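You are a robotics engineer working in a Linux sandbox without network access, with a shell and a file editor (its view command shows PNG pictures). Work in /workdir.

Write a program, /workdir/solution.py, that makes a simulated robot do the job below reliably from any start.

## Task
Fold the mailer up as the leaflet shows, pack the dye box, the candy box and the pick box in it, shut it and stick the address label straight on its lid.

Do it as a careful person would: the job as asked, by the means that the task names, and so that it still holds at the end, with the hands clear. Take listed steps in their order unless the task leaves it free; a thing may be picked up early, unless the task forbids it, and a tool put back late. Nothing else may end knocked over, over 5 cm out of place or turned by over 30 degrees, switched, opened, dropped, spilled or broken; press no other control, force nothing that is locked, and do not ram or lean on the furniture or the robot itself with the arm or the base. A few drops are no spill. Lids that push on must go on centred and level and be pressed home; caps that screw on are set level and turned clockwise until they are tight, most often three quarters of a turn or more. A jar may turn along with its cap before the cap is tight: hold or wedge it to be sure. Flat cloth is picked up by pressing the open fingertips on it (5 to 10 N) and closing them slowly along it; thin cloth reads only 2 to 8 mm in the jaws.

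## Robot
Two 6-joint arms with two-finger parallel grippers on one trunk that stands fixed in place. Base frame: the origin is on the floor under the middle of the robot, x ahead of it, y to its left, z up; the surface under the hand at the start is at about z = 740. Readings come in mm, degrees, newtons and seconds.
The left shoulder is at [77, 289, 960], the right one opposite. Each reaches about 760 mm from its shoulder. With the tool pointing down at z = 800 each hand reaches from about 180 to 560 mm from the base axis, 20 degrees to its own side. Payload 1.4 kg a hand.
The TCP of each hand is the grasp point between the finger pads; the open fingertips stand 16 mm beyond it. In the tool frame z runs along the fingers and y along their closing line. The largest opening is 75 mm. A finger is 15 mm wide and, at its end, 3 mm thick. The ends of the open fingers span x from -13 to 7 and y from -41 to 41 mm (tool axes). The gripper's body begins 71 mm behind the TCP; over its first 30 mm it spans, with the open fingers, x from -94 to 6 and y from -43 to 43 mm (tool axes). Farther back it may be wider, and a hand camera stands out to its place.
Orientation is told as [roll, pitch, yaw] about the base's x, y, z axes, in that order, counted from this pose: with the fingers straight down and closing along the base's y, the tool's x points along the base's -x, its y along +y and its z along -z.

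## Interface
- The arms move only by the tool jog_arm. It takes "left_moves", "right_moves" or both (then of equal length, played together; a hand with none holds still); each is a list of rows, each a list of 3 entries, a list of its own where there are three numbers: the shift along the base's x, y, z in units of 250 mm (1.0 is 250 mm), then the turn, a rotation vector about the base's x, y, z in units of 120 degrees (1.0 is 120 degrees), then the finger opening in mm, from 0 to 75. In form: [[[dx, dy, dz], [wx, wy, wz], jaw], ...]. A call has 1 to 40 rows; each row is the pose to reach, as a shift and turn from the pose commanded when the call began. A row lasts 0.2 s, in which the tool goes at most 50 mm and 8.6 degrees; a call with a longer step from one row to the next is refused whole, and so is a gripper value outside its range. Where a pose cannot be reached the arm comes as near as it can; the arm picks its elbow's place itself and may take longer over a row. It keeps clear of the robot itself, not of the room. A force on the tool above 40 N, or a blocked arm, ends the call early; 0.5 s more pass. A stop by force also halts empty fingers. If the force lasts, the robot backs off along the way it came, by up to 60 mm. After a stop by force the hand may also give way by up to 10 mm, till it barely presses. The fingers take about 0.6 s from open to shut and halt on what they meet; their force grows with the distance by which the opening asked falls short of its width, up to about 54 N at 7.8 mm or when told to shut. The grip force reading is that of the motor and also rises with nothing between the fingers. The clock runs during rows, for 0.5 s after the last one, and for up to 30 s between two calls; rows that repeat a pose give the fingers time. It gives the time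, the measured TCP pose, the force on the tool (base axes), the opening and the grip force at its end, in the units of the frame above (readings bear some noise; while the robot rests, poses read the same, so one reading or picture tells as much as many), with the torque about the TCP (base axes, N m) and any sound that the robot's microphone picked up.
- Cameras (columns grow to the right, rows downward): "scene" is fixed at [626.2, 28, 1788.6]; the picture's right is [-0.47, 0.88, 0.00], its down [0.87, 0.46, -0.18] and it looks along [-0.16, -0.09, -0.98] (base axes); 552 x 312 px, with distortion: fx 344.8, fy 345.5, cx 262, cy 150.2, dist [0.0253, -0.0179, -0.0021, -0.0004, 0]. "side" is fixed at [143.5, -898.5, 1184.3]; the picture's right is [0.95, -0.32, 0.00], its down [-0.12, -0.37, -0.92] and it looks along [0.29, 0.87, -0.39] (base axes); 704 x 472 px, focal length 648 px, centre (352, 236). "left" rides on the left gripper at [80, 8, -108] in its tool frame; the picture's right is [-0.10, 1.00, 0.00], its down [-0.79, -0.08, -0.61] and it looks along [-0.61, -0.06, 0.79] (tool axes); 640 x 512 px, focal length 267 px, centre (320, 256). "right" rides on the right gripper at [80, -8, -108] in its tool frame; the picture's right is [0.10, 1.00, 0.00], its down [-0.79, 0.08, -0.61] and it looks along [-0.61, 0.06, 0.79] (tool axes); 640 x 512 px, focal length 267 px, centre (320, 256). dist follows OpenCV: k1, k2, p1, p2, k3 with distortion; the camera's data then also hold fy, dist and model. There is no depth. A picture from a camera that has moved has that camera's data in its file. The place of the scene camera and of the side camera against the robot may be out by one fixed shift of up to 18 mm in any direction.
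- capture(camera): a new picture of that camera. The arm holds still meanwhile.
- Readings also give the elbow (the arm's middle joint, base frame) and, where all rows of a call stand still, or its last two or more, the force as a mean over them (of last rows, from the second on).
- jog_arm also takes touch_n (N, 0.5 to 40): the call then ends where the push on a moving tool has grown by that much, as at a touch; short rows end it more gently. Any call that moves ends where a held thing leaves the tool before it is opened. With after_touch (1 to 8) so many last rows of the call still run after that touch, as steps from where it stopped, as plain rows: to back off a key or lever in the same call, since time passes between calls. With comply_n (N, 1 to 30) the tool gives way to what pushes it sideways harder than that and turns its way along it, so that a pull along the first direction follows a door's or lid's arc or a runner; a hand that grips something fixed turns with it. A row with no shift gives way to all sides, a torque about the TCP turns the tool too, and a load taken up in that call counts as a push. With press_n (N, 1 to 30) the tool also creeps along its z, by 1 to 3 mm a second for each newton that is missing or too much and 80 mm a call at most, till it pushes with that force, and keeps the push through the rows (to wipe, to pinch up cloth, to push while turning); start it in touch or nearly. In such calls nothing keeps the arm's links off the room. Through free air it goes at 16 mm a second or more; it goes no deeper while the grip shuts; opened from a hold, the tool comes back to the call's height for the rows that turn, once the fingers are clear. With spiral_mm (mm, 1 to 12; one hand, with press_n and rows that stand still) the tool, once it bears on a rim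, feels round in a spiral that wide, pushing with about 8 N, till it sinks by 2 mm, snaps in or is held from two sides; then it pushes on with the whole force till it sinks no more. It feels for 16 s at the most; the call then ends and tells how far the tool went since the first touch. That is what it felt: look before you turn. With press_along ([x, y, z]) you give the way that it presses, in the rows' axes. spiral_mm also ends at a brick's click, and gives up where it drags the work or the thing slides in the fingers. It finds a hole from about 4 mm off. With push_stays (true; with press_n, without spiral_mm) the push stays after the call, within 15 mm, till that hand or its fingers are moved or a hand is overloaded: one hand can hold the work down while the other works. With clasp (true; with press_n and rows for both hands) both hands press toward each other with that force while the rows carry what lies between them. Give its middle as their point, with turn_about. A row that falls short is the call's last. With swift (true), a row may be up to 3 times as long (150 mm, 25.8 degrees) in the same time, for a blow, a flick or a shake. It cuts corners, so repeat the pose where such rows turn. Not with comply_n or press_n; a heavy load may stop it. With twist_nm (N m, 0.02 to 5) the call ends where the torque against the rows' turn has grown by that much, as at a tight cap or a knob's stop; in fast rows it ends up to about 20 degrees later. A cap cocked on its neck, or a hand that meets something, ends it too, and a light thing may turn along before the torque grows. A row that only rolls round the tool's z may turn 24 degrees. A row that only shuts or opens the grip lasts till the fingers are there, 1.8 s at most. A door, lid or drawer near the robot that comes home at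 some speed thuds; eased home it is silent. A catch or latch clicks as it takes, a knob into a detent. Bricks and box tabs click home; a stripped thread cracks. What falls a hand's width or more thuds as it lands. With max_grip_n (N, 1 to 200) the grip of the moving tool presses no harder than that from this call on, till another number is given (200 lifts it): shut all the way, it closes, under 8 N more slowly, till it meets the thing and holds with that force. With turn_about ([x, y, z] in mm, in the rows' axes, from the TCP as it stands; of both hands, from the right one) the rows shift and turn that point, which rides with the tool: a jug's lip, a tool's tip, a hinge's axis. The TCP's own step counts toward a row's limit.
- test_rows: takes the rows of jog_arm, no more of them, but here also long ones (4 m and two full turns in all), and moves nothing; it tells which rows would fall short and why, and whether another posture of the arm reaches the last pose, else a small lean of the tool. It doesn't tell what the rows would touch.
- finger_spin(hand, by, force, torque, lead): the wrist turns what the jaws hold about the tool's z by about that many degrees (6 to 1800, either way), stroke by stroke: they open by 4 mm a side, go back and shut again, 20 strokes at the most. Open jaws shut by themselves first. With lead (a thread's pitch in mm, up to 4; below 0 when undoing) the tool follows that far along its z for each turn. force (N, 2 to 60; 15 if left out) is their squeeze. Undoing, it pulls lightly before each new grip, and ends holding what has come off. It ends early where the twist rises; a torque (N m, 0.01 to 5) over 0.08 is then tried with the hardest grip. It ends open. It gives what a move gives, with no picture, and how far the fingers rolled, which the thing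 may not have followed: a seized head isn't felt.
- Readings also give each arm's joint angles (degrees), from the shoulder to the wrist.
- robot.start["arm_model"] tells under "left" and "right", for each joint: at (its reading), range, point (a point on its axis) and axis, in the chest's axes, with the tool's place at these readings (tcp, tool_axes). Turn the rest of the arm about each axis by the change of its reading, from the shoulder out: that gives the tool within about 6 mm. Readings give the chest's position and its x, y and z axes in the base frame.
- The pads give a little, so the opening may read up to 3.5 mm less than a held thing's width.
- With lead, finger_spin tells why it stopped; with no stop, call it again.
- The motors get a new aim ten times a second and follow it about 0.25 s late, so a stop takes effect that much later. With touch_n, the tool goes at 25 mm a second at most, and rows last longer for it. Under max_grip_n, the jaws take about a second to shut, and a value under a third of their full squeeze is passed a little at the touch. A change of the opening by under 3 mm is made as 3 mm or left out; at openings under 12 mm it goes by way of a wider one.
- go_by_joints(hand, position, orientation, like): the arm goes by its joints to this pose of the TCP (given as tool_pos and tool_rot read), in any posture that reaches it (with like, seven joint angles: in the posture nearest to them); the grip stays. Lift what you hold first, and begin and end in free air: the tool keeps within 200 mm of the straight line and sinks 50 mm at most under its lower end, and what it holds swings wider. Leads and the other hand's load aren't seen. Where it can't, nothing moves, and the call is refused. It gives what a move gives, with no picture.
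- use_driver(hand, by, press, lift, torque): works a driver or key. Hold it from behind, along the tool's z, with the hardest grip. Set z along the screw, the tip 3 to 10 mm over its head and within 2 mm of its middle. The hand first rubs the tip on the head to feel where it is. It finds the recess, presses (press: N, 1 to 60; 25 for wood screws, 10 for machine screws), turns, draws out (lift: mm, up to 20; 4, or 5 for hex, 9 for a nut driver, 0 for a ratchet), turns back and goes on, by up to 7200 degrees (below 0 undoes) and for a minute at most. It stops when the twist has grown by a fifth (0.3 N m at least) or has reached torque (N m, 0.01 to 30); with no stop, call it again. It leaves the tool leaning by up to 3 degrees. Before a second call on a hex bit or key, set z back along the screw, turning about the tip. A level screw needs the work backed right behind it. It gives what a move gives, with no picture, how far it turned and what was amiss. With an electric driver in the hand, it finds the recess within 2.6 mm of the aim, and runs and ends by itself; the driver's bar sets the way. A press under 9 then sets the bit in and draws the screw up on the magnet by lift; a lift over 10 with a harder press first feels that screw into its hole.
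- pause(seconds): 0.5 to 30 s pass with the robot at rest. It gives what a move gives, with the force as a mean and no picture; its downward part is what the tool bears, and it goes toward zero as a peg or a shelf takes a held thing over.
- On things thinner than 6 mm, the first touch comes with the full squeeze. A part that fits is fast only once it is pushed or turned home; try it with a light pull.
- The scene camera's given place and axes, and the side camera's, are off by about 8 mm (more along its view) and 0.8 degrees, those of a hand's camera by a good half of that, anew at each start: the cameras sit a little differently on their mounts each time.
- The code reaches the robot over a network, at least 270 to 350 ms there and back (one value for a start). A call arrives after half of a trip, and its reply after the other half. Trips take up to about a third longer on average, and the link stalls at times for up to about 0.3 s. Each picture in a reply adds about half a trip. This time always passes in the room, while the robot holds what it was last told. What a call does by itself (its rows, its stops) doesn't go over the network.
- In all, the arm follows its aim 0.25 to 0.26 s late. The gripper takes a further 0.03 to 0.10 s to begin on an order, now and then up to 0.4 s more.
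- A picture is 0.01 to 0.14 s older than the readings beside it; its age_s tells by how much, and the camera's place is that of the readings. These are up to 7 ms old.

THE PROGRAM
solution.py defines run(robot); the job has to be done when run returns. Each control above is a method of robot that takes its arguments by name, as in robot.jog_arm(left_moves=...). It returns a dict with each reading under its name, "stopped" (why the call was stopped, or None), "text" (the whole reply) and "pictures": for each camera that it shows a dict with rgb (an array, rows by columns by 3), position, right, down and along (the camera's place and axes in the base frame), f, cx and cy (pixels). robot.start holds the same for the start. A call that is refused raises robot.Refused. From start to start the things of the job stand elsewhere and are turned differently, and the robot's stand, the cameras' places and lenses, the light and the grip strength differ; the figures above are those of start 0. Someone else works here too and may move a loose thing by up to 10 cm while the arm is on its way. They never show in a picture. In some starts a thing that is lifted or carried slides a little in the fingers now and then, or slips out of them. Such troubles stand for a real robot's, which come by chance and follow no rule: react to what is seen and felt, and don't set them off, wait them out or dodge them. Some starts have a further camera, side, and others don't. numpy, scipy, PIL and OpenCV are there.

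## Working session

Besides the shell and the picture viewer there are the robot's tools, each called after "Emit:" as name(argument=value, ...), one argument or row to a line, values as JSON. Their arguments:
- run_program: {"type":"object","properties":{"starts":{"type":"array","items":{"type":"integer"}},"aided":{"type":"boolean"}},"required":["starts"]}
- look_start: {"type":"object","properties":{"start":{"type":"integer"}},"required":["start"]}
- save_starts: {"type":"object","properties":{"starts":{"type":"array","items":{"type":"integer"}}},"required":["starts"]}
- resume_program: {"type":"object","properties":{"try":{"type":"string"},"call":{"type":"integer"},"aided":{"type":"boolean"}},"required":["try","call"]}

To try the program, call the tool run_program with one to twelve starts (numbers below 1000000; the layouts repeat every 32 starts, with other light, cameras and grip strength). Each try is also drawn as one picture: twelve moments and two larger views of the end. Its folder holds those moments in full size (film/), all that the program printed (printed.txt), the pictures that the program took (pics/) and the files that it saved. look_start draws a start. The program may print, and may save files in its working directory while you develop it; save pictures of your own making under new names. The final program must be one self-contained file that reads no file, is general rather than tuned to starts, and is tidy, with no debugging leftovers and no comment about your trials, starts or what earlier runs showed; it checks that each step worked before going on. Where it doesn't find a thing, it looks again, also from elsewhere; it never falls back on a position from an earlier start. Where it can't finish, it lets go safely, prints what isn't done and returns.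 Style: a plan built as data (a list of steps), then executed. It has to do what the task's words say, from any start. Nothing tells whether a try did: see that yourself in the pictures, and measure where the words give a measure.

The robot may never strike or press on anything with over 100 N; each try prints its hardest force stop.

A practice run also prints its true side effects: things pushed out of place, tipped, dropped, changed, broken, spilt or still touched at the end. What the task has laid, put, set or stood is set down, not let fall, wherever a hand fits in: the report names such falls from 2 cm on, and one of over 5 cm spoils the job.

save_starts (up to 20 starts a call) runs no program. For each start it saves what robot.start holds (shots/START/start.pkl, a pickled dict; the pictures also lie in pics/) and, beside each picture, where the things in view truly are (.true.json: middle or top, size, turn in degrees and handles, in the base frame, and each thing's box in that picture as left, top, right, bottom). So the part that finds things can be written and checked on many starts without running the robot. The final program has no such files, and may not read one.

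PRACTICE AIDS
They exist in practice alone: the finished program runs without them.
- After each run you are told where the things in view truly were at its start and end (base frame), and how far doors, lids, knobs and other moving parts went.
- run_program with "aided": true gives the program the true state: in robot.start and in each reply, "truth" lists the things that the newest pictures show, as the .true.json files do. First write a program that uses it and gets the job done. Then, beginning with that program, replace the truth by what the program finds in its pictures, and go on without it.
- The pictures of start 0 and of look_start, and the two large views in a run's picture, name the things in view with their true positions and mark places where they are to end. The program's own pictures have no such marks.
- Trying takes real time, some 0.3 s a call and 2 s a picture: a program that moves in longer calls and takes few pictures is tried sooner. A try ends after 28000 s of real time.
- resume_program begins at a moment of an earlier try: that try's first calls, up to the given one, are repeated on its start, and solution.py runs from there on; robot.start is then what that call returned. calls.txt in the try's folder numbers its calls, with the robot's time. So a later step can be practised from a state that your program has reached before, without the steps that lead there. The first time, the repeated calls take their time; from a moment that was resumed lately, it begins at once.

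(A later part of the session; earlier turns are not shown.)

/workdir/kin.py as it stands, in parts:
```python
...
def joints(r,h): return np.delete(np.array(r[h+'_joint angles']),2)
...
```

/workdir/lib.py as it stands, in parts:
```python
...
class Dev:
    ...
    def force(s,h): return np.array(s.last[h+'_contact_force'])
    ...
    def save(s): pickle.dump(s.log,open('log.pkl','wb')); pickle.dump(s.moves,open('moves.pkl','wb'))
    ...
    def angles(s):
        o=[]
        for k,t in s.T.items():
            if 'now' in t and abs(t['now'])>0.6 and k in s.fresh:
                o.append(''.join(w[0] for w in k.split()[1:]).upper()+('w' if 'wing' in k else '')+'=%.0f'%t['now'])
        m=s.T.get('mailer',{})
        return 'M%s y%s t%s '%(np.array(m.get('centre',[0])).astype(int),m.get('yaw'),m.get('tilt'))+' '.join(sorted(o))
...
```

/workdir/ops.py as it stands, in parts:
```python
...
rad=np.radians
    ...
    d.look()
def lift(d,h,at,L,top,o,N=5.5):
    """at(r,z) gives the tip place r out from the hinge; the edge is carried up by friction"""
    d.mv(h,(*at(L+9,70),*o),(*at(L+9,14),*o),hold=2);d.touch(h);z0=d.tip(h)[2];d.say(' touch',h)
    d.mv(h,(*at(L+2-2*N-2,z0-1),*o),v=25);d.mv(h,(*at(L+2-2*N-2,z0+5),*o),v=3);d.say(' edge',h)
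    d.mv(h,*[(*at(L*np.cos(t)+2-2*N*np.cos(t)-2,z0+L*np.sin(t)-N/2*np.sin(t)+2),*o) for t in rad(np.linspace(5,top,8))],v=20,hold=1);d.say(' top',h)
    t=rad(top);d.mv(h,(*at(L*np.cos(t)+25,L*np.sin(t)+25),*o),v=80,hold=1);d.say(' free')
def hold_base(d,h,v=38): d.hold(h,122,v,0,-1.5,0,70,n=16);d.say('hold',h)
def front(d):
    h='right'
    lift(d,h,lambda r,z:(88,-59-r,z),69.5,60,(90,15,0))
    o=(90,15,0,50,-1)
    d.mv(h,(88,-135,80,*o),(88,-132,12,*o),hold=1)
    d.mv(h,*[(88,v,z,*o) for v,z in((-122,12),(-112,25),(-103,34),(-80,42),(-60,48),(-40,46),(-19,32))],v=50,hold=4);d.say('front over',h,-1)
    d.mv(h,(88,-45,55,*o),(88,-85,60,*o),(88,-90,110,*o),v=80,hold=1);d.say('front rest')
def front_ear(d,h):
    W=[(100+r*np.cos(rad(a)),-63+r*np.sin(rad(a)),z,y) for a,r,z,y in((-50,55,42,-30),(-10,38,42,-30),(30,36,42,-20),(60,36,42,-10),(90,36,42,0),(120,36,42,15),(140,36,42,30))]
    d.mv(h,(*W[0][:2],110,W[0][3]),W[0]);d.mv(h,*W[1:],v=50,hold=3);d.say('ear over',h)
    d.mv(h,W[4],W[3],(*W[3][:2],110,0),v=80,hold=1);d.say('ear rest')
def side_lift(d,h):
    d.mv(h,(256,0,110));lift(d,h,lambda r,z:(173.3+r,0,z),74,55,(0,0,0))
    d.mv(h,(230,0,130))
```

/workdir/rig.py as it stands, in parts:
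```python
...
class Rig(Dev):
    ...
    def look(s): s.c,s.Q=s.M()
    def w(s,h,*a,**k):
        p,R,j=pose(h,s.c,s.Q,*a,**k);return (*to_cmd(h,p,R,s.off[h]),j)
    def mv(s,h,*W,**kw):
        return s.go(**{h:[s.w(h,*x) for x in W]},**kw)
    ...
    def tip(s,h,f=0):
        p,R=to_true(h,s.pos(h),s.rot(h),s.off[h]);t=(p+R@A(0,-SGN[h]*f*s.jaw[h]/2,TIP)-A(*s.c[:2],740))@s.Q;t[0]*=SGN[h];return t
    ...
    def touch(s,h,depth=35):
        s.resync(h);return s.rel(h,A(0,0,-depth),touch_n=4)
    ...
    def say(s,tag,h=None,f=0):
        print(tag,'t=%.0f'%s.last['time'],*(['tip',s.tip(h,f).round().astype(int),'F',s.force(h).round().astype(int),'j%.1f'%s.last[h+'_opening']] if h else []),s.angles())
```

View /workdir/start0/pics/000_scene.png

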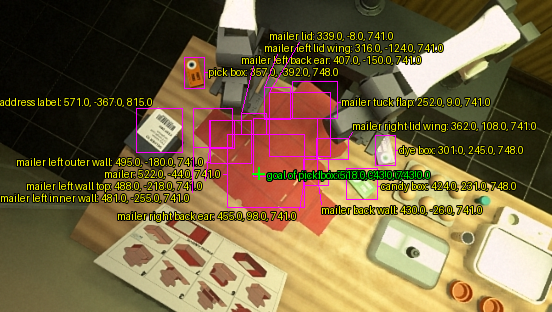

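```bash
cd /workdir; ls v | head -100; ls runs; cat solution.py; cat calfit.py rect.py tops.py montage.py; python3 -c "
import json
d=json.load(open('shots/28/pics/000_scene.true.json'))
for t in d['things']: print({k:v for k,v in t.items() if k!='box'})
"
```

```text
blank.png
fits.pkl
l.png
m.png
m1.png
m2.png
003_start3
004_start3
005_start0
006_start28
007_start7
008_start28
009_start28
010_start28
011_start28
012_start28
013_start28
014_start28
015_start28
016_start28
017_start28
018_start28
019_start28
020_start28
021_start28
022_start28
023_start28
024_start28
025_start28
026_start28
027_start28
028_start28
import sys; sys.path.insert(0,'/workdir')
from ops import *
def run(robot):
    d=Rig(robot);d.cap('side');d.look();h='right';L=74
    at=lambda r,z:(173.3+r,-3,z)
    d.mv(h,(200,-20,110),(256,-3,110))
    def edge():
        a=np.cumsum(rad([d.T['mailer right '+k]['now'] for k in('outer wall','wall top','inner wall')]));return np.sin(a)@[70,6.8,67.2]
    for o in((0,0,0,0,0),(0,-5,0,0,0),(0,7,0,40,1),(0,0,10,0,0)):
      for mode in('pos','deep','down','press'):
        d.look();f=o[4];t0=2*(f==0);al=d.D(h,-1,0,0).tolist()
        d.mv(h,(*at(L+9,30),*o),(*at(L+8,12),*o),hold=2);d.touch(h);w=d.tip(h,f);z0=w[2]
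        if mode=='pos': d.mv(h,(*at(L+t0-13,z0-1),*o),v=25,hold=2)
        if mode=='deep': d.mv(h,(*at(L+t0-22,z0-1),*o),v=25,hold=2)
        if mode=='down': d.mv(h,(*at(L+t0-26,z0-3),*o),v=25,hold=2)
        if mode=='press': d.go(right=(None,),hold=16,press_n=6,press_along=al)
        w1=d.tip(h,f);F=d.force(h)
        d.mv(h,(*at(L+t0-12,z0),*o),v=25);d.mv(h,(*at(L+t0-12,z0+16),*o),v=12,hold=1);w2=d.tip(h,f)
        print(o[1:4],mode,'z0 %.1f u0 %.0f | at edge u%.1f z%.1f F%.0f,%.0f | up u%.1f eps %.1f'%(z0,w[0]-t0,w1[0]-t0,w1[2],F[1],F[2],w2[0]-t0,w2[2]-edge()))
        d.mv(h,(*at(L+t0-12,z0+3),*o),(*at(L+12,z0+8),*o),v=40)
from vis import *
from scipy.optimize import least_squares
O=pickle.load(open('v/fits.pkl','rb'))
def gtorque(h,q):
    p,R,P,Ax=fk(h,q,True)
    ms=[(1.2,(P[1]+P[2])/2,2),(1.0,(P[2]+P[3])/2,3),(.45,(P[3]+P[4])/2,4),(.4,P[4],5),(.7,P[4]+80*R[:,2],6)]
    return np.array([sum(np.cross(c-P[i],A(0,0,-9.81*m))@Ax[i] for m,c,n in ms if i<n)/1000 for i in range(6)])
for h in HANDS:
  D=[o for o in O if o[0]==h][:9]
  for mode in(0,1,2):
    def res(z,show=False):
        out=[z[:3]/8,z[3:6]/.5,z[6:12]/2,z[12:15]/.3]
        for _,rd,p,q,x,H in D:
            t=np.array(rd[h+'_tool_pos']);R=rpy(rd[h+'_tool_rot']);q0=ik(h,t,R)
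            dq=z[6:12]*(mode>0)
            if mode>1: dq=dq+np.r_[0,z[12:15],0,0]*gtorque(h,q0)
            t1,R1=fk(h,q0+dq)
            pos=t1+R1@(R.T@(p['position']-t)+z[:3]);Rc=R1@rv(z[3:6])@R.T
            e=np.r_[pos-p['position'],logR(Rc)]-x
            C=np.linalg.inv(H)+np.diag([.5,.5,.5,.1,.1,.1])**2
            out.append(np.linalg.cholesky(np.linalg.inv(C)).T@e)
            if show: print('    ',e,np.sqrt(np.diag(C)))
        return np.concatenate(out)
    r=least_squares(res,np.zeros(15));np.set_printoptions(precision=2)
    print(h,mode,'%.1f'%r.cost,r.x[:3],r.x[3:6],r.x[6:12],r.x[12:]);np.set_printoptions(precision=1)
  res(r.x,True)
from kin import *
import cv2
def camR(p): return np.array([p['right'],p['down'],p['along']],float)
def project(p,X):
    c=(np.asarray(X,float)-p['position'])@camR(p).T
    x=c[...,0]/c[...,2];y=c[...,1]/c[...,2]
    if 'dist' in p:
        k1,k2,p1,p2,k3=p['dist'][:5];r=x*x+y*y;g=1+r*(k1+r*(k2+r*k3))
        x,y=x*g+2*p1*x*y+p2*(r+2*x*x),y*g+p1*(r+2*y*y)+2*p2*x*y
    return np.stack([p['f']*x+p['cx'],p.get('fy',p['f'])*y+p['cy']],-1)
def rectify(p,c,Q,u=(-280,280),v=(-160,340),s=1.,z=743):
    U,V=np.meshgrid(np.arange(u[0],u[1],1/s),np.arange(v[1],v[0],-1/s))
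    X=np.stack([U,V,0*U],-1)@Q.T+[c[0],c[1],z]
    m=project(p,X).astype(np.float32)
    m[((X-p['position'])@p['along'])<=0]=-9
    return cv2.remap(p['rgb'][...,::-1],m[...,0],m[...,1],cv2.INTER_CUBIC)
if __name__=='__main__':
    from montage import montage
    L=pickle.load(open('runs/006_start28/log.pkl','rb'))
    ims=[rectify(l['pic'],A(398,-48,741),Rz(-91),s=.55) for l in L[:24]]
    montage(ims,6,'v/m.png')
from vis import *
from montage import montage
import sys
ims=[]
S=range(int(sys.argv[1]),int(sys.argv[2]))
for s in S:
    d=pickle.load(open(f'shots/{s}/start.pkl','rb'));p=d['pictures']['scene']
    T={}
    for c in('scene','side','left','right'):
        f=f'shots/{s}/pics/000_{c}.true.json'
        if os.path.exists(f):
            for t in json.load(open(f))['things']: T[t['name']]=t
    k=.36
    im=rectify(p,A(0,0,0),Rz(-90),u=(-520,620),v=(100,900),s=k,z=742)
    px=lambda X:(int((-X[1]+520)*k),int((900-X[0])*k))
    m=T['mailer'];c=A(*m['centre']);Q=Rz(m['yaw'])
    for n,(_,_,_,poly) in PANELS.items(): cv2.polylines(im,[np.array([px(c+Q@A(*a,0)) for a in poly])],True,(0,255,255),1)
    for n,sz in(('dye box',(85,52)),('candy box',(80,50)),('pick box',(90,45)),('address label',(95,95))):
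        if n in T:
            t=T[n];cv2.polylines(im,[np.array([px(A(*t['centre'])+Rz(t['yaw'])@A(a*sz[0]/2,b*sz[1]/2,0)) for a,b in((1,1),(1,-1),(-1,-1),(-1,1))])],True,(255,255,0),1)
    cv2.drawMarker(im,px((400,0)),(255,255,255),cv2.MARKER_CROSS,12)
    ims.append(im)
montage(ims,4,'v/m.png',labels=[str(s) for s in S])
import sys,cv2,numpy as np
def montage(files,cols,out,scale=1.0,labels=None):
    ims=[cv2.imread(f) if isinstance(f,str) else f for f in files]
    ims=[cv2.resize(i,None,fx=scale,fy=scale,interpolation=cv2.INTER_AREA if scale<1 else cv2.INTER_CUBIC) for i in ims]
    h=max(i.shape[0] for i in ims);w=max(i.shape[1] for i in ims)
    rows=(len(ims)+cols-1)//cols
    M=np.zeros((rows*h,cols*w,3),np.uint8)
    for k,i in enumerate(ims):
        r,c=divmod(k,cols);M[r*h:r*h+i.shape[0],c*w:c*w+i.shape[1]]=i
        l=labels[k] if labels else (files[k][-28:] if isinstance(files[k],str) else str(k))
        cv2.putText(M,l,(c*w+4,r*h+14),0,0.45,(0,255,255),1)
    cv2.imwrite(out,M)
if __name__=='__main__':
    montage(sys.argv[4:],int(sys.argv[2]),sys.argv[1],float(sys.argv[3]))
{'name': 'mailer', 'centre': [398.0, -48.0, 741.0], 'size': [206.0, 118.0, 3.0], 'yaw': -91.0, 'tilt': 0, 'foot_top_z': [740.0, 743.0]}
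{'name': 'dye box', 'centre': [297.0, 176.0, 748.0], 'size': [85.0, 52.0, 16.0], 'yaw': -103.0, 'tilt': 0, 'foot_top_z': [740.0, 756.0]}
{'name': 'mailer inside', 'top': [402.0, -48.0, 743.0], 'size': [162.0, 91.0], 'yaw': -91.0}
{'name': 'candy box', 'centre': [419.0, 259.0, 748.0], 'size': [80.0, 50.0, 16.0], 'yaw': -114.0, 'tilt': 0, 'foot_top_z': [740.0, 756.0]}
{'name': 'pick box', 'centre': [312.0, -389.0, 748.0], 'size': [90.0, 45.0, 16.0], 'yaw': 175.0, 'tilt': 0, 'foot_top_z': [740.0, 756.0]}
{'name': 'address label', 'centre': [557.0, -285.0, 815.0], 'size': [95.0, 95.0, 0.0], 'yaw': -121.0, 'tilt': 0, 'foot_top_z': [814.0, 816.0]}
{'name': 'mailer left front ear', 'centre': [308.0, 79.0, 741.0], 'handles': [[312.0, 100.0, 741.0]], 'moves': 'turns', 'axis': [1.0, -0.02, 0.0], 'pivot': [305.0, 53.0, 741.0], 'now': -0.0, 'shut_open': [90.0, 0.0]}
{'name': 'mailer right front ear', 'centre': [303.0, -173.0, 741.0], 'handles': [[307.0, -194.0, 741.0]], 'moves': 'turns', 'axis': [-1.0, 0.02, 0.0], 'pivot': [302.0, -147.0, 741.0], 'now': -0.0, 'shut_open': [90.0, 0.0]}
{'name': 'mailer right outer wall', 'centre': [396.0, -187.0, 741.0], 'moves': 'turns', 'axis': [-1.0, 0.02, 0.0], 'pivot': [396.0, -152.0, 741.0], 'now': -0.0, 'shut_open': [90.0, 0.0]}
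{'name': 'mailer right wall top', 'centre': [395.0, -225.0, 741.0], 'moves': 'turns', 'axis': [-1.0, 0.02, 0.0], 'pivot': [395.0, -222.0, 741.0], 'now': 0.0, 'shut_open': [90.0, 0.0]}
{'name': 'mailer left wall top', 'centre': [401.0, 128.0, 741.0], 'moves': 'turns', 'axis': [1.0, -0.02, 0.0], 'pivot': [401.0, 125.0, 741.0], 'now': 0.0, 'shut_open': [90.0, 0.0]}
{'name': 'mailer left outer wall', 'centre': [400.0, 90.0, 741.0], 'moves': 'turns', 'axis': [1.0, -0.02, 0.0], 'pivot': [400.0, 55.0, 741.0], 'now': -0.0, 'shut_open': [90.0, 0.0]}
{'name': 'mailer right inner wall', 'centre': [395.0, -263.0, 741.0], 'handles': [[394.0, -290.0, 741.0]], 'moves': 'turns', 'axis': [-1.0, 0.02, 0.0], 'pivot': [395.0, -228.0, 741.0], 'now': 0.0, 'shut_open': [90.0, 0.0]}
{'name': 'mailer left inner wall', 'centre': [402.0, 166.0, 741.0], 'handles': [[402.0, 193.0, 741.0]], 'moves': 'turns', 'axis': [1.0, -0.02, 0.0], 'pivot': [401.0, 132.0, 741.0], 'now': 0.0, 'shut_open': [90.0, 0.0]}
{'name': 'mailer right back ear', 'centre': [489.0, -176.0, 741.0], 'handles': [[484.0, -197.0, 741.0]], 'moves': 'turns', 'axis': [-1.0, 0.02, 0.0], 'pivot': [491.0, -150.0, 741.0], 'now': 0.0, 'shut_open': [90.0, 0.0]}
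{'name': 'mailer front wall', 'centre': [304.0, -47.0, 741.0], 'moves': 'turns', 'axis': [0.02, 1.0, 0.0], 'pivot': [339.0, -47.0, 741.0], 'now': 0.0, 'shut_open': [90.0, 0.0]}
```

View /workdir/start0/pics/000_side.png

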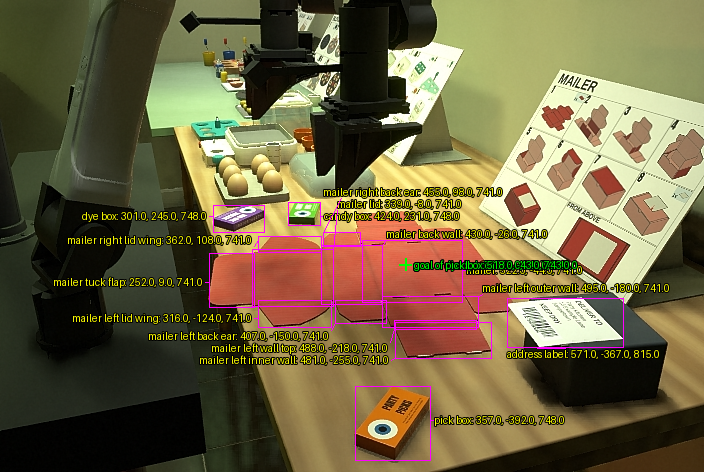

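```bash
cd /workdir; ls runs/026_start28 runs/026_start28/film runs/026_start28/pics; cat runs/026_start28/calls.txt | cut -c1-150 | head -50; python3 tops.py 0 16; cp v/m.png v/m1.png; python3 tops.py 16 32; cp v/m.png v/m2.png
```

```text
runs/026_start28:
calls.txt
film
film.png
log.pkl
moves.pkl
pics
printed.txt
solution.py

runs/026_start28/film:
00_0s.png
01_6s.png
02_16s.png
03_22s.png
04_28s.png
05_42s.png
06_47s.png
07_65s.png
08_73s.png
09_81s.png
10_97s.png
11_100s.png

runs/026_start28/pics:
000_left.json
000_left.png
000_right.json
000_right.png
000_scene.json
000_scene.png
000_side.json
000_side.png
028_side.json
028_side.png
041_side.json
041_side.png
047_side.json
047_side.png
058_side.json
058_side.png
1 1.3 s jog_arm
2 3.9 s jog_arm
3 6.0 s jog_arm
4 8.4 s jog_arm
5 11.1 s jog_arm
6 12.5 s jog_arm
7 14.1 s jog_arm
8 16.2 s jog_arm
9 18.7 s jog_arm
10 20.5 s jog_arm
11 22.0 s jog_arm
12 23.6 s jog_arm
13 25.7 s jog_arm
14 28.1 s jog_arm
15 29.9 s jog_arm
16 31.4 s jog_arm
17 34.7 s jog_arm
18 37.1 s jog_arm
19 39.1 s jog_arm
20 41.5 s jog_arm
21 41.9 s capture
22 44.2 s jog_arm
23 46.5 s jog_arm
24 48.4 s jog_arm
25 51.2 s jog_arm
26 56.6 s jog_arm
27 58.4 s jog_arm
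28 60.1 s jog_arm
29 65.3 s jog_arm
30 68.3 s jog_arm
31 68.6 s capture
32 73.0 s jog_arm
33 77.4 s jog_arm
34 80.6 s jog_arm
35 81.0 s capture
36 82.8 s jog_arm
37 84.6 s jog_arm
38 86.6 s jog_arm
39 88.2 s jog_arm
40 91.1 s jog_arm
41 96.5 s jog_arm
42 98.1 s jog_arm
43 99.4 s jog_arm
44 99.7 s capture
```

View /workdir/v/m1.png

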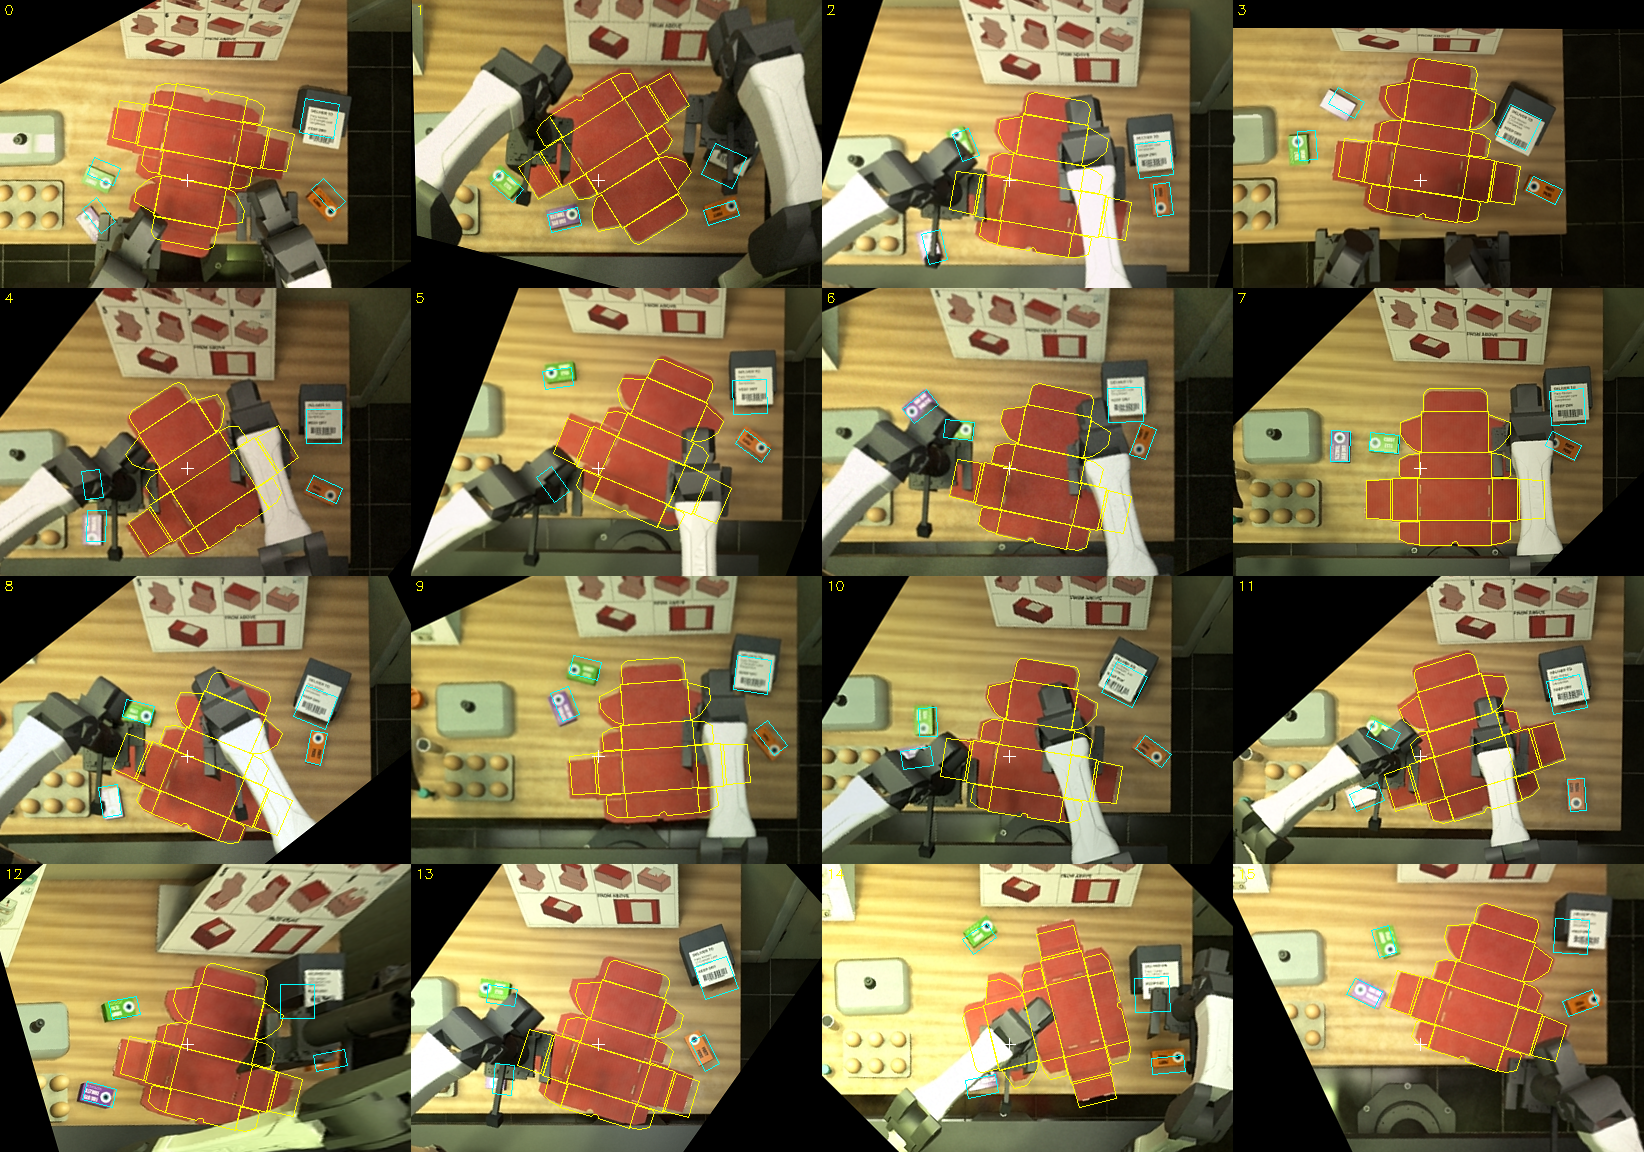

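View /workdir/v/m2.png

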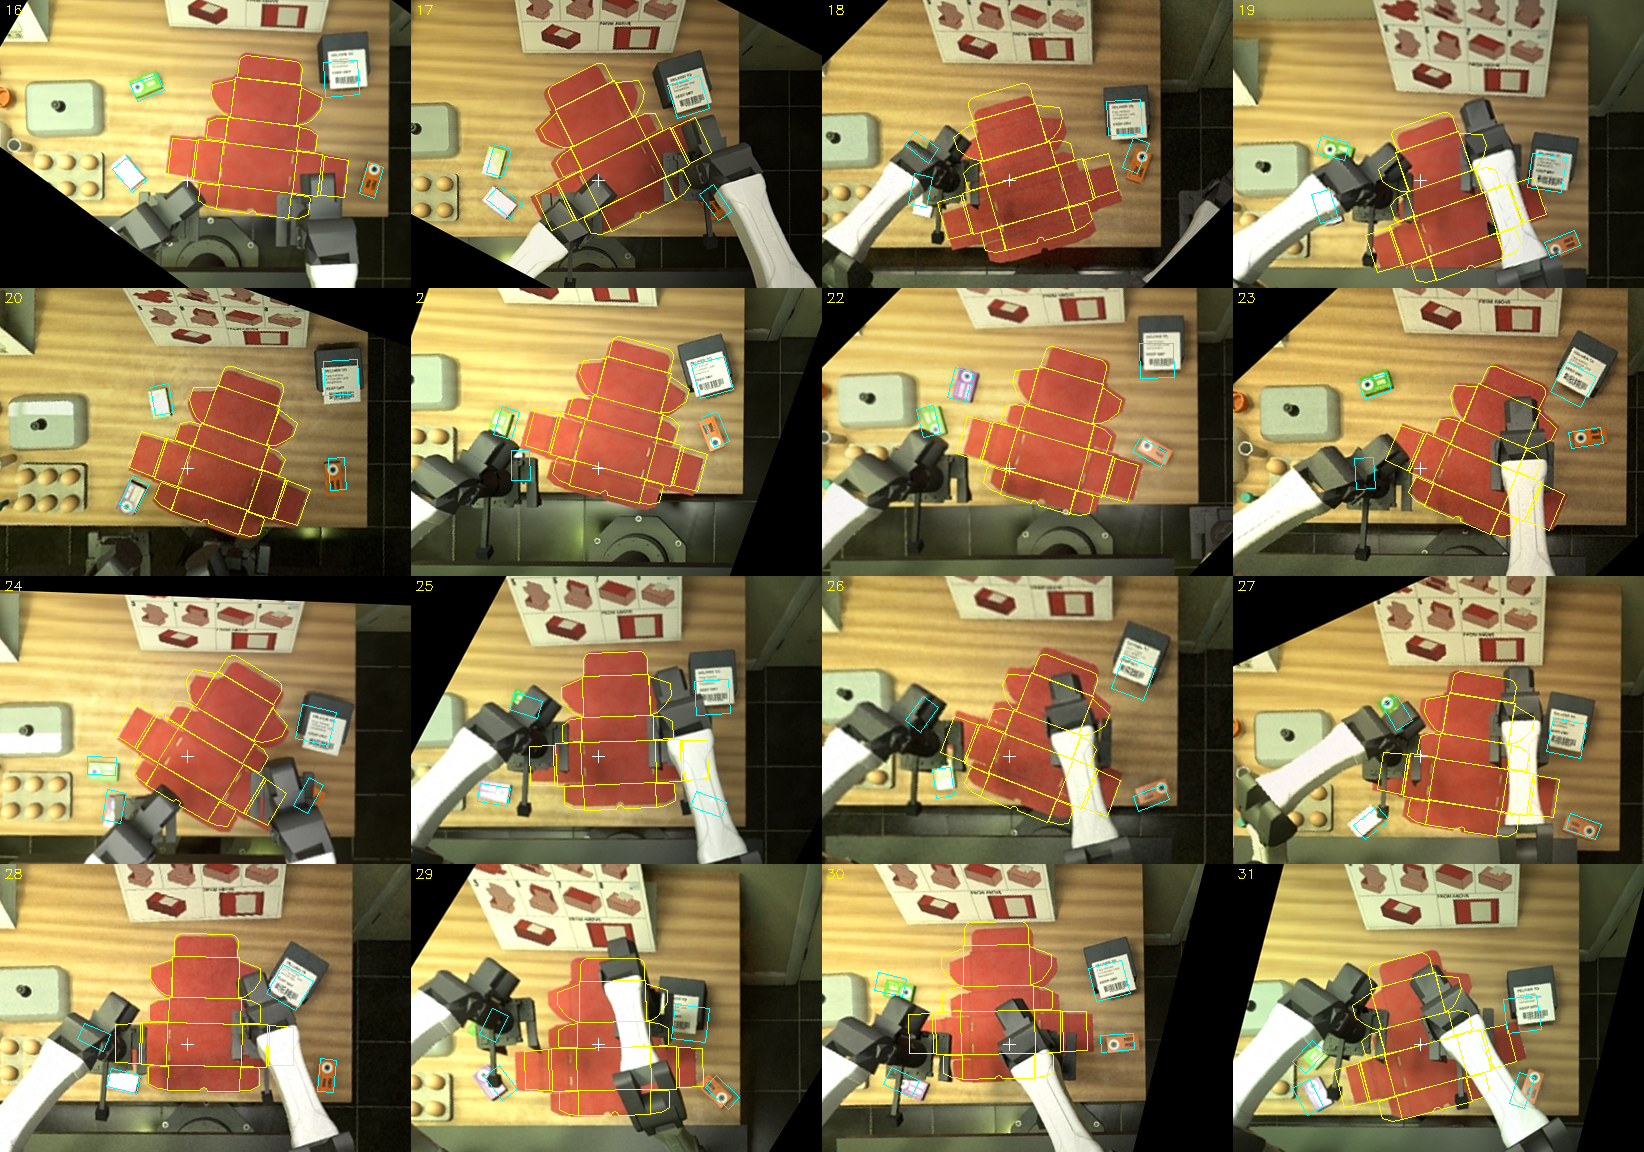

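```bash
cd /workdir; python3 - <<'E'
s=open('ops.py').read()
a=s.index('def lift(');b=s.index('def hold_base')
s=s[:a]+'''def lift(d,h,at,L,top,o,I=13):
    """at(r,z) gives the tip place r out from the hinge; the edge is carried up by friction"""
    d.mv(h,(*at(L+9,70),*o),(*at(L+9,14),*o),hold=2);d.touch(h);z0=d.tip(h)[2];d.say(' touch',h)
    d.mv(h,(*at(L+2-I-4,z0-1),*o),v=25,hold=2);d.say(' edge',h)
    d.mv(h,*[(*at(L*np.cos(t)+2-I*np.cos(t),z0+L*np.sin(t)-I/4*np.sin(t)+2),*o) for t in rad(np.linspace(0,top,9))],v=20,hold=1);d.say(' top',h)
    t=rad(top);d.mv(h,(*at(L*np.cos(t)+25,L*np.sin(t)+25),*o),v=80,hold=1);d.say(' free')
'''+s[b:]
open('ops.py','w').write(s)
E
cat > solution.py <<'E'
import sys; sys.path.insert(0,'/workdir')
from ops import *
def run(robot):
    d=Rig(robot);d.look()
    d.mv('right',(200,-20,160));
    hold_base(d,'left');d.cap('side');d.look()
    front(d);d.cap('side')
    front_ear(d,'right');d.cap('side')
    side_lift(d,'right');d.cap('side')
E
```

```text
(no output)
```

Emit:
run_program(
  starts=[28],
  aided=true,
)

```text
start 28: the program ran to its end; ended at 64 s after 26 calls; force stops 0; side effects: pk box is still touched; pk box left side is still touched; picture: runs/029_start28/film.png
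truly, at the start (base frame, mm): mailer middle [398.0, -48.0, 741.0], turned -91.0 degrees; dye box middle [297.0, 176.0, 748.0], turned -103.0 degrees; mailer inside top [402.0, -48.0, 743.0], turned -91.0 degrees; candy box middle [419.0, 259.0, 748.0], turned -114.0 degrees; pick box middle [312.0, -389.0, 748.0], turned 175.0 degrees; address label middle [557.0, -285.0, 815.0], turned -121.0 degrees; mailer left front ear middle [308.0, 79.0, 741.0], turned to -0.0 degrees (shut 90.0, open 0.0); mailer right front ear middle [303.0, -173.0, 741.0], turned to -0.0 degrees (shut 90.0, open 0.0); mailer right outer wall middle [396.0, -187.0, 741.0], turned to -0.0 degrees (shut 90.0, open 0.0); mailer right wall top middle [395.0, -225.0, 741.0], turned to 0.0 degrees (shut 90.0, open 0.0); mailer left wall top middle [401.0, 128.0, 741.0], turned to 0.0 degrees (shut 90.0, open 0.0); mailer left outer wall middle [400.0, 90.0, 741.0], turned to -0.0 degrees (shut 90.0, open 0.0); mailer right inner wall middle [395.0, -263.0, 741.0], turned to 0.0 degrees (shut 90.0, open 0.0); mailer left inner wall middle [402.0, 166.0, 741.0], turned to 0.0 degrees (shut 90.0, open 0.0); mailer right back ear middle [489.0, -176.0, 741.0], turned to 0.0 degrees (shut 90.0, open 0.0); mailer front wall middle [304.0, -47.0, 741.0], turned to 0.0 degrees (shut 90.0, open 0.0)
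truly, at the end (base frame, mm): mailer middle [398.0, -48.0, 742.0], turned -91.0 degrees; dye box middle [297.0, 176.0, 748.0], turned -103.0 degrees; mailer inside top [402.0, -48.0, 743.0], turned -91.0 degrees; candy box middle [419.0, 259.0, 748.0], turned -114.0 degrees; pick box middle [312.0, -389.0, 748.0], turned 175.0 degrees; address label middle [557.0, -285.0, 815.0], turned -121.0 degrees; mailer left outer wall middle [400.0, 90.0, 741.0], turned to -0.0 degrees (shut 90.0, open 0.0); mailer left back ear middle [493.0, 77.0, 742.0], turned to 0.0 degrees (shut 90.0, open 0.0); mailer left wall top middle [401.0, 128.0, 741.0], turned to 0.2 degrees (shut 90.0, open 0.0); mailer left inner wall middle [401.0, 166.0, 742.0], turned to -0.0 degrees (shut 90.0, open 0.0); mailer left front ear middle [307.0, 79.0, 742.0], turned to 0.0 degrees (shut 90.0, open 0.0); mailer back wall middle [492.0, -50.0, 741.0], turned to 0.0 degrees (shut 90.0, open 0.0); mailer right inner wall middle [395.0, -262.0, 752.0], turned to 1.5 degrees (shut 90.0, open 0.0); mailer left lid wing middle [586.0, 67.0, 741.0], turned to 0.0 degrees (shut 90.0, open 0.0); mailer right wall top middle [396.0, -225.0, 742.0], turned to 13.3 degrees (shut 90.0, open 0.0); mailer right outer wall middle [396.0, -187.0, 742.0], turned to 0.0 degrees (shut 90.0, open 0.0)
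truly, parts that move: mailer left front ear turns from 90 (shut) to 0 (open) degrees: -0 at the start, -0 to -0 on the way, 0 at the end; mailer right front ear turns from 90 (shut) to 0 (open) degrees: -0 at the start, -0 to -0 on the way, -0 at the end; mailer right outer wall turns from 90 (shut) to 0 (open) degrees: -0 at the start, -0 to -0 on the way, 0 at the end; mailer right wall top turns from 90 (shut) to 0 (open) degrees: 0 at the start, 0 to 37 on the way, 13.3 at the end; mailer left wall top turns from 90 (shut) to 0 (open) degrees: 0 at the start, 0 to 0.2 on the way, 0.2 at the end; mailer left outer wall turns from 90 (shut) to 0 (open) degrees: -0 at the start, -0 to -0 on the way, -0 at the end; mailer right inner wall turns from 90 (shut) to 0 (open) degrees: 0 at the start, 0 to 15.7 on the way, 1.5 at the end; mailer left inner wall turns from 90 (shut) to 0 (open) degrees: 0 at the start, 0 to 0 on the way, -0 at the end
hold t=8 tip [120  35  -2] F [-1  1 18] j69.9 M[398 -48 741] y-91.0 t0 
 touch t=14 tip [  91 -139    2] F [2 2 4] j0.0 M[398 -48 741] y-91.0 t0 
 edge t=17 tip [  92 -129    1] F [-6  0  7] j0.0 M[398 -48 741] y-91.0 t0 
 top t=22 tip [ 90 -92  61] F [-1  1  0] j0.0 M[398 -48 741] y-91.0 t0 FW=1
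 free t=24 M[398 -48 741] y-91.0 t0 FW=1
front over t=31 tip [ 90 -21  33] F [-4 -2  0] j49.6 M[398 -48 741] y-91.0 t0 
front rest t=34 M[398 -48 742] y-91.0 t0 FW=1
ear over t=43 tip [ 73 -41  42] F [0 1 0] j0.0 M[398 -48 742] y-91.0 t0 FW=1
ear rest t=47 M[398 -48 742] y-91.0 t0 
 touch t=52 tip [260  -3  -3] F [-2  1  2] j0.0 M[398 -48 742] y-91.0 t0 
 edge t=55 tip [250  -2  -2] F [-4 -8  2] j0.0 M[398 -48 741] y-91.0 t0 
 top t=61 tip [223  -2  56] F [ 0 -3  0] j0.0 M[398 -48 741] y-91.0 t0 RIW=16 RWT=37
 free t=62 M[398 -48 742] y-91.0 t0 RIW=1 RWT=13
```

```bash
cd /workdir; cat > solution.py <<'E'
import sys; sys.path.insert(0,'/workdir')
from ops import *
def run(robot):
    d=Rig(robot);d.look()
    d.mv('right',(200,-20,160));
    hold_base(d,'left');d.cap('side');d.look();h='right';L=69.5
    at=lambda r,z:(80,-59-r,z)
    for o in((90,15,0,0,0),(90,0,0,0,0),(90,0,10,0,0),(90,0,15,50,-1),(90,15,15,50,-1),(90,0,30,50,-1)):
      for I,v in((14,12),(14,60),(22,60)):
        d.look();f=o[4];t0=2*(f==0)
        d.mv(h,(*at(L+9,40),*o),(*at(L+8,12),*o),hold=2);d.touch(h);w=d.tip(h,f);z0=w[2]
        d.mv(h,(*at(L+t0-I-3,z0-1),*o),v=25,hold=2)
        w1=d.tip(h,f);F=d.force(h)
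        d.mv(h,(*at(L+t0-I,z0+14),*o),v=v,hold=1);w2=d.tip(h,f);a=d.T['mailer front wall']['now']
        print(o[1:4],I,v,'z0 %.1f v0 %.0f | edge v%.1f z%.1f F%.0f,%.0f | up v%.1f z%.1f edge %.1f'%(z0,w[1]+t0,w1[1]+t0,w1[2],F[0],F[2],w2[1]+t0,w2[2],L*np.sin(rad(a))),d.angles()[:22])
        d.mv(h,(*at(L+12,z0+14),*o),v=40)
E
```

```text
(no output)
```

Emit:
run_program(
  starts=[28],
  aided=true,
)

```text
start 28: the program ran to its end; ended at 181 s after 95 calls; force stops 0; side effects: pk box is still touched; pk box left side is still touched; picture: runs/030_start28/film.png
truly, at the start (base frame, mm): mailer middle [398.0, -48.0, 741.0], turned -91.0 degrees; dye box middle [297.0, 176.0, 748.0], turned -103.0 degrees; mailer inside top [402.0, -48.0, 743.0], turned -91.0 degrees; candy box middle [419.0, 259.0, 748.0], turned -114.0 degrees; pick box middle [312.0, -389.0, 748.0], turned 175.0 degrees; address label middle [557.0, -285.0, 815.0], turned -121.0 degrees; mailer left front ear middle [308.0, 79.0, 741.0], turned to -0.0 degrees (shut 90.0, open 0.0); mailer right front ear middle [303.0, -173.0, 741.0], turned to -0.0 degrees (shut 90.0, open 0.0); mailer right outer wall middle [396.0, -187.0, 741.0], turned to -0.0 degrees (shut 90.0, open 0.0); mailer right wall top middle [395.0, -225.0, 741.0], turned to 0.0 degrees (shut 90.0, open 0.0); mailer left wall top middle [401.0, 128.0, 741.0], turned to 0.0 degrees (shut 90.0, open 0.0); mailer left outer wall middle [400.0, 90.0, 741.0], turned to -0.0 degrees (shut 90.0, open 0.0); mailer right inner wall middle [395.0, -263.0, 741.0], turned to 0.0 degrees (shut 90.0, open 0.0); mailer left inner wall middle [402.0, 166.0, 741.0], turned to 0.0 degrees (shut 90.0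, open 0.0); mailer right back ear middle [489.0, -176.0, 741.0], turned to 0.0 degrees (shut 90.0, open 0.0); mailer front wall middle [304.0, -47.0, 741.0], turned to 0.0 degrees (shut 90.0, open 0.0)
truly, at the end (base frame, mm): mailer middle [413.0, -53.0, 742.0], turned -85.0 degrees; dye box middle [297.0, 176.0, 748.0], turned -103.0 degrees; mailer inside top [417.0, -53.0, 743.0], turned -85.0 degrees; candy box middle [419.0, 259.0, 748.0], turned -114.0 degrees; pick box middle [312.0, -389.0, 748.0], turned 175.0 degrees; address label middle [557.0, -285.0, 815.0], turned -121.0 degrees; mailer left outer wall middle [401.0, 85.0, 741.0], turned to -0.0 degrees (shut 90.0, open 0.0); mailer left back ear middle [495.0, 81.0, 742.0], turned to 0.4 degrees (shut 90.0, open 0.0); mailer right front ear middle [332.0, -187.0, 742.0], turned to -0.0 degrees (shut 90.0, open 0.0); mailer left wall top middle [398.0, 123.0, 741.0], turned to 0.4 degrees (shut 90.0, open 0.0); mailer left inner wall middle [395.0, 161.0, 742.0], turned to -0.0 degrees (shut 90.0, open 0.0); mailer front wall middle [320.0, -61.0, 742.0], turned to 0.5 degrees (shut 90.0, open 0.0); mailer left front ear middle [310.0, 65.0, 742.0], turned to 0.0 degrees (shut 90.0, open 0.0); mailer back wall middle [507.0, -45.0, 741.0], turned to 0.0 degrees (shut 90.0, open 0.0); mailer right outer wall middle [425.0, -191.0, 742.0], turned to 0.0 degrees (shut 90.0, open 0.0); mailer left lid wing middle [589.0, 81.0, 742.0], turned to 0.3 degrees (shut 90.0, open 0.0)
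truly, parts that move: mailer left front ear turns from 90 (shut) to 0 (open) degrees: -0 at the start, -0 to -0 on the way, 0 at the end; mailer right front ear turns from 90 (shut) to 0 (open) degrees: -0 at the start, -0 to -0 on the way, -0 at the end; mailer right outer wall turns from 90 (shut) to 0 (open) degrees: -0 at the start, -0 to -0 on the way, 0 at the end; mailer right wall top turns from 90 (shut) to 0 (open) degrees: 0 at the start, 0 to 0 on the way, -0 at the end; mailer left wall top turns from 90 (shut) to 0 (open) degrees: 0 at the start, 0 to 0.4 on the way, 0.4 at the end; mailer left outer wall turns from 90 (shut) to 0 (open) degrees: -0 at the start, -0 to 0.3 on the way, -0 at the end; mailer right inner wall turns from 90 (shut) to 0 (open) degrees: 0 at the start, 0 to 0 on the way, -0 at the end; mailer left inner wall turns from 90 (shut) to 0 (open) degrees: 0 at the start, 0 to 0 on the way, -0 at the end
hold t=8 tip [119  35  -3] F [-2  2 17] j69.9 M[398 -48 741] y-91.0 t0 
(15, 0, 0) 14 12 z0 2.0 v0 -136 | edge v-132.8 z1.4 F-7,10 | up v-117.8 z14.6 edge 1.3 M[398 -48 741] y-91.0 
(15, 0, 0) 14 60 z0 2.0 v0 -140 | edge v-125.0 z1.3 F-5,7 | up v-117.5 z14.7 edge 1.5 M[400 -49 741] y-90.0 
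(15, 0, 0) 22 60 z0 1.7 v0 -139 | edge v-125.4 z1.1 F-8,1 | up v-112.1 z13.9 edge 0.0 M[401 -50 741] y-89.0 
(0, 0, 0) 14 12 z0 0.8 v0 -140 | edge v-126.7 z0.2 F-7,3 | up v-117.2 z12.0 edge 0.6 M[403 -50 741] y-89.0 
(0, 0, 0) 14 60 z0 0.8 v0 -137 | edge v-127.5 z0.6 F-5,2 | up v-120.2 z12.9 edge 1.1 M[404 -51 742] y-88.0 
(0, 0, 0) 22 60 z0 0.5 v0 -140 | edge v-123.1 z1.0 F-7,2 | up v-108.8 z13.6 edge -0.0 M[408 -52 742] y-87.0 
(0, 10, 0) 14 12 z0 1.2 v0 -134 | edge v-128.1 z0.4 F-8,9 | up v-118.2 z13.6 edge 0.8 M[408 -52 742] y-87.0 
(0, 10, 0) 14 60 z0 1.2 v0 -139 | edge v-135.9 z0.0 F-10,13 | up v-118.2 z13.0 edge 0.7 M[408 -52 742] y-87.0 
(0, 10, 0) 22 60 z0 1.2 v0 -135 | edge v-127.6 z0.3 F-9,9 | up v-125.9 z11.2 edge 9.0 M[408 -52 742] y-87.0 
(0, 15, 50) 14 12 z0 1.6 v0 -142 | edge v-126.4 z1.7 F-6,2 | up v-118.4 z15.5 edge 1.0 M[409 -52 742] y-86.0 
(0, 15, 50) 14 60 z0 1.3 v0 -142 | edge v-126.5 z1.2 F-6,1 | up v-120.5 z15.3 edge 0.8 M[410 -53 742] y-86.0 
(0, 15, 50) 22 60 z0 1.3 v0 -143 | edge v-122.9 z2.1 F-6,1 | up v-113.0 z16.4 edge 1.5 M[413 -53 742] y-85.0 
(15, 15, 50) 14 12 z0 1.7 v0 -142 | edge v-126.9 z2.0 F-6,1 | up v-117.8 z17.7 edge 1.6 M[413 -53 742] y-85.0 
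(15, 15, 50) 14 60 z0 1.7 v0 -143 | edge v-127.0 z2.6 F-6,1 | up v-119.7 z16.5 edge 1.5 M[413 -53 742] y-85.0 
(15, 15, 50) 22 60 z0 1.7 v0 -143 | edge v-126.6 z2.7 F-7,2 | up v-113.2 z17.3 edge 1.5 M[413 -53 742] y-85.0 
(0, 30, 50) 14 12 z0 2.4 v0 -144 | edge v-142.5 z1.1 F-15,26 | up v-120.6 z16.1 edge 1.3 M[413 -53 742] y-85.0 
(0, 30, 50) 14 60 z0 2.6 v0 -145 | edge v-143.1 z1.6 F-14,19 | up v-117.4 z17.3 edge 1.3 M[413 -53 742] y-85.0 
(0, 30, 50) 22 60 z0 2.6 v0 -142 | edge v-127.6 z1.7 F-10,8 | up v-117.1 z16.7 edge 0.6 M[413 -53 742] y-85.0
```

```bash
cd /workdir; cat > solution.py <<'E'
import sys; sys.path.insert(0,'/workdir')
from ops import *
def run(robot):
    d=Rig(robot);d.cap('side');d.look();h='right';L=69.5
    at=lambda r,z:(50,-59-r,z)
    for o,I in(((90,0,0,0,0),14),((90,0,0,0,0),20)):
        d.look();f=o[4];t0=2*(f==0)
        d.mv(h,(*at(L+9,40),*o),(*at(L+8,12),*o),hold=2);d.touch(h);w=d.tip(h,f);z0=w[2]
        d.mv(h,(*at(L+t0-I,z0-1),*o),v=25,hold=2);d.cap('right')
        for z in(-1,1,2,3,4,5,6,8,10):
            d.mv(h,(*at(L+t0-I,z0+z),*o),v=25);m=d.T['mailer']
            print(z,d.tip(h,f),d.force(h).round(),'edge %.1f'%(L*np.sin(rad(d.T['mailer front wall']['now']))),m['centre'],m['yaw'],m['tilt'],joints(d.last,h))
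            if z in(3,6): d.cap('right');d.cap('side')
        d.mv(h,(*at(L+12,z0+14),*o),v=40)
    d.save()
E
head -12 runs/030_start28/calls.txt
```

```text
1 1.1 s jog_arm
2 3.5 s jog_arm
3 5.6 s jog_arm
4 8.0 s jog_arm
5 8.3 s capture
6 12.3 s jog_arm
7 14.1 s jog_arm
8 16.3 s jog_arm
9 18.7 s jog_arm
10 20.4 s jog_arm
11 22.0 s jog_arm
12 23.7 s jog_arm
```

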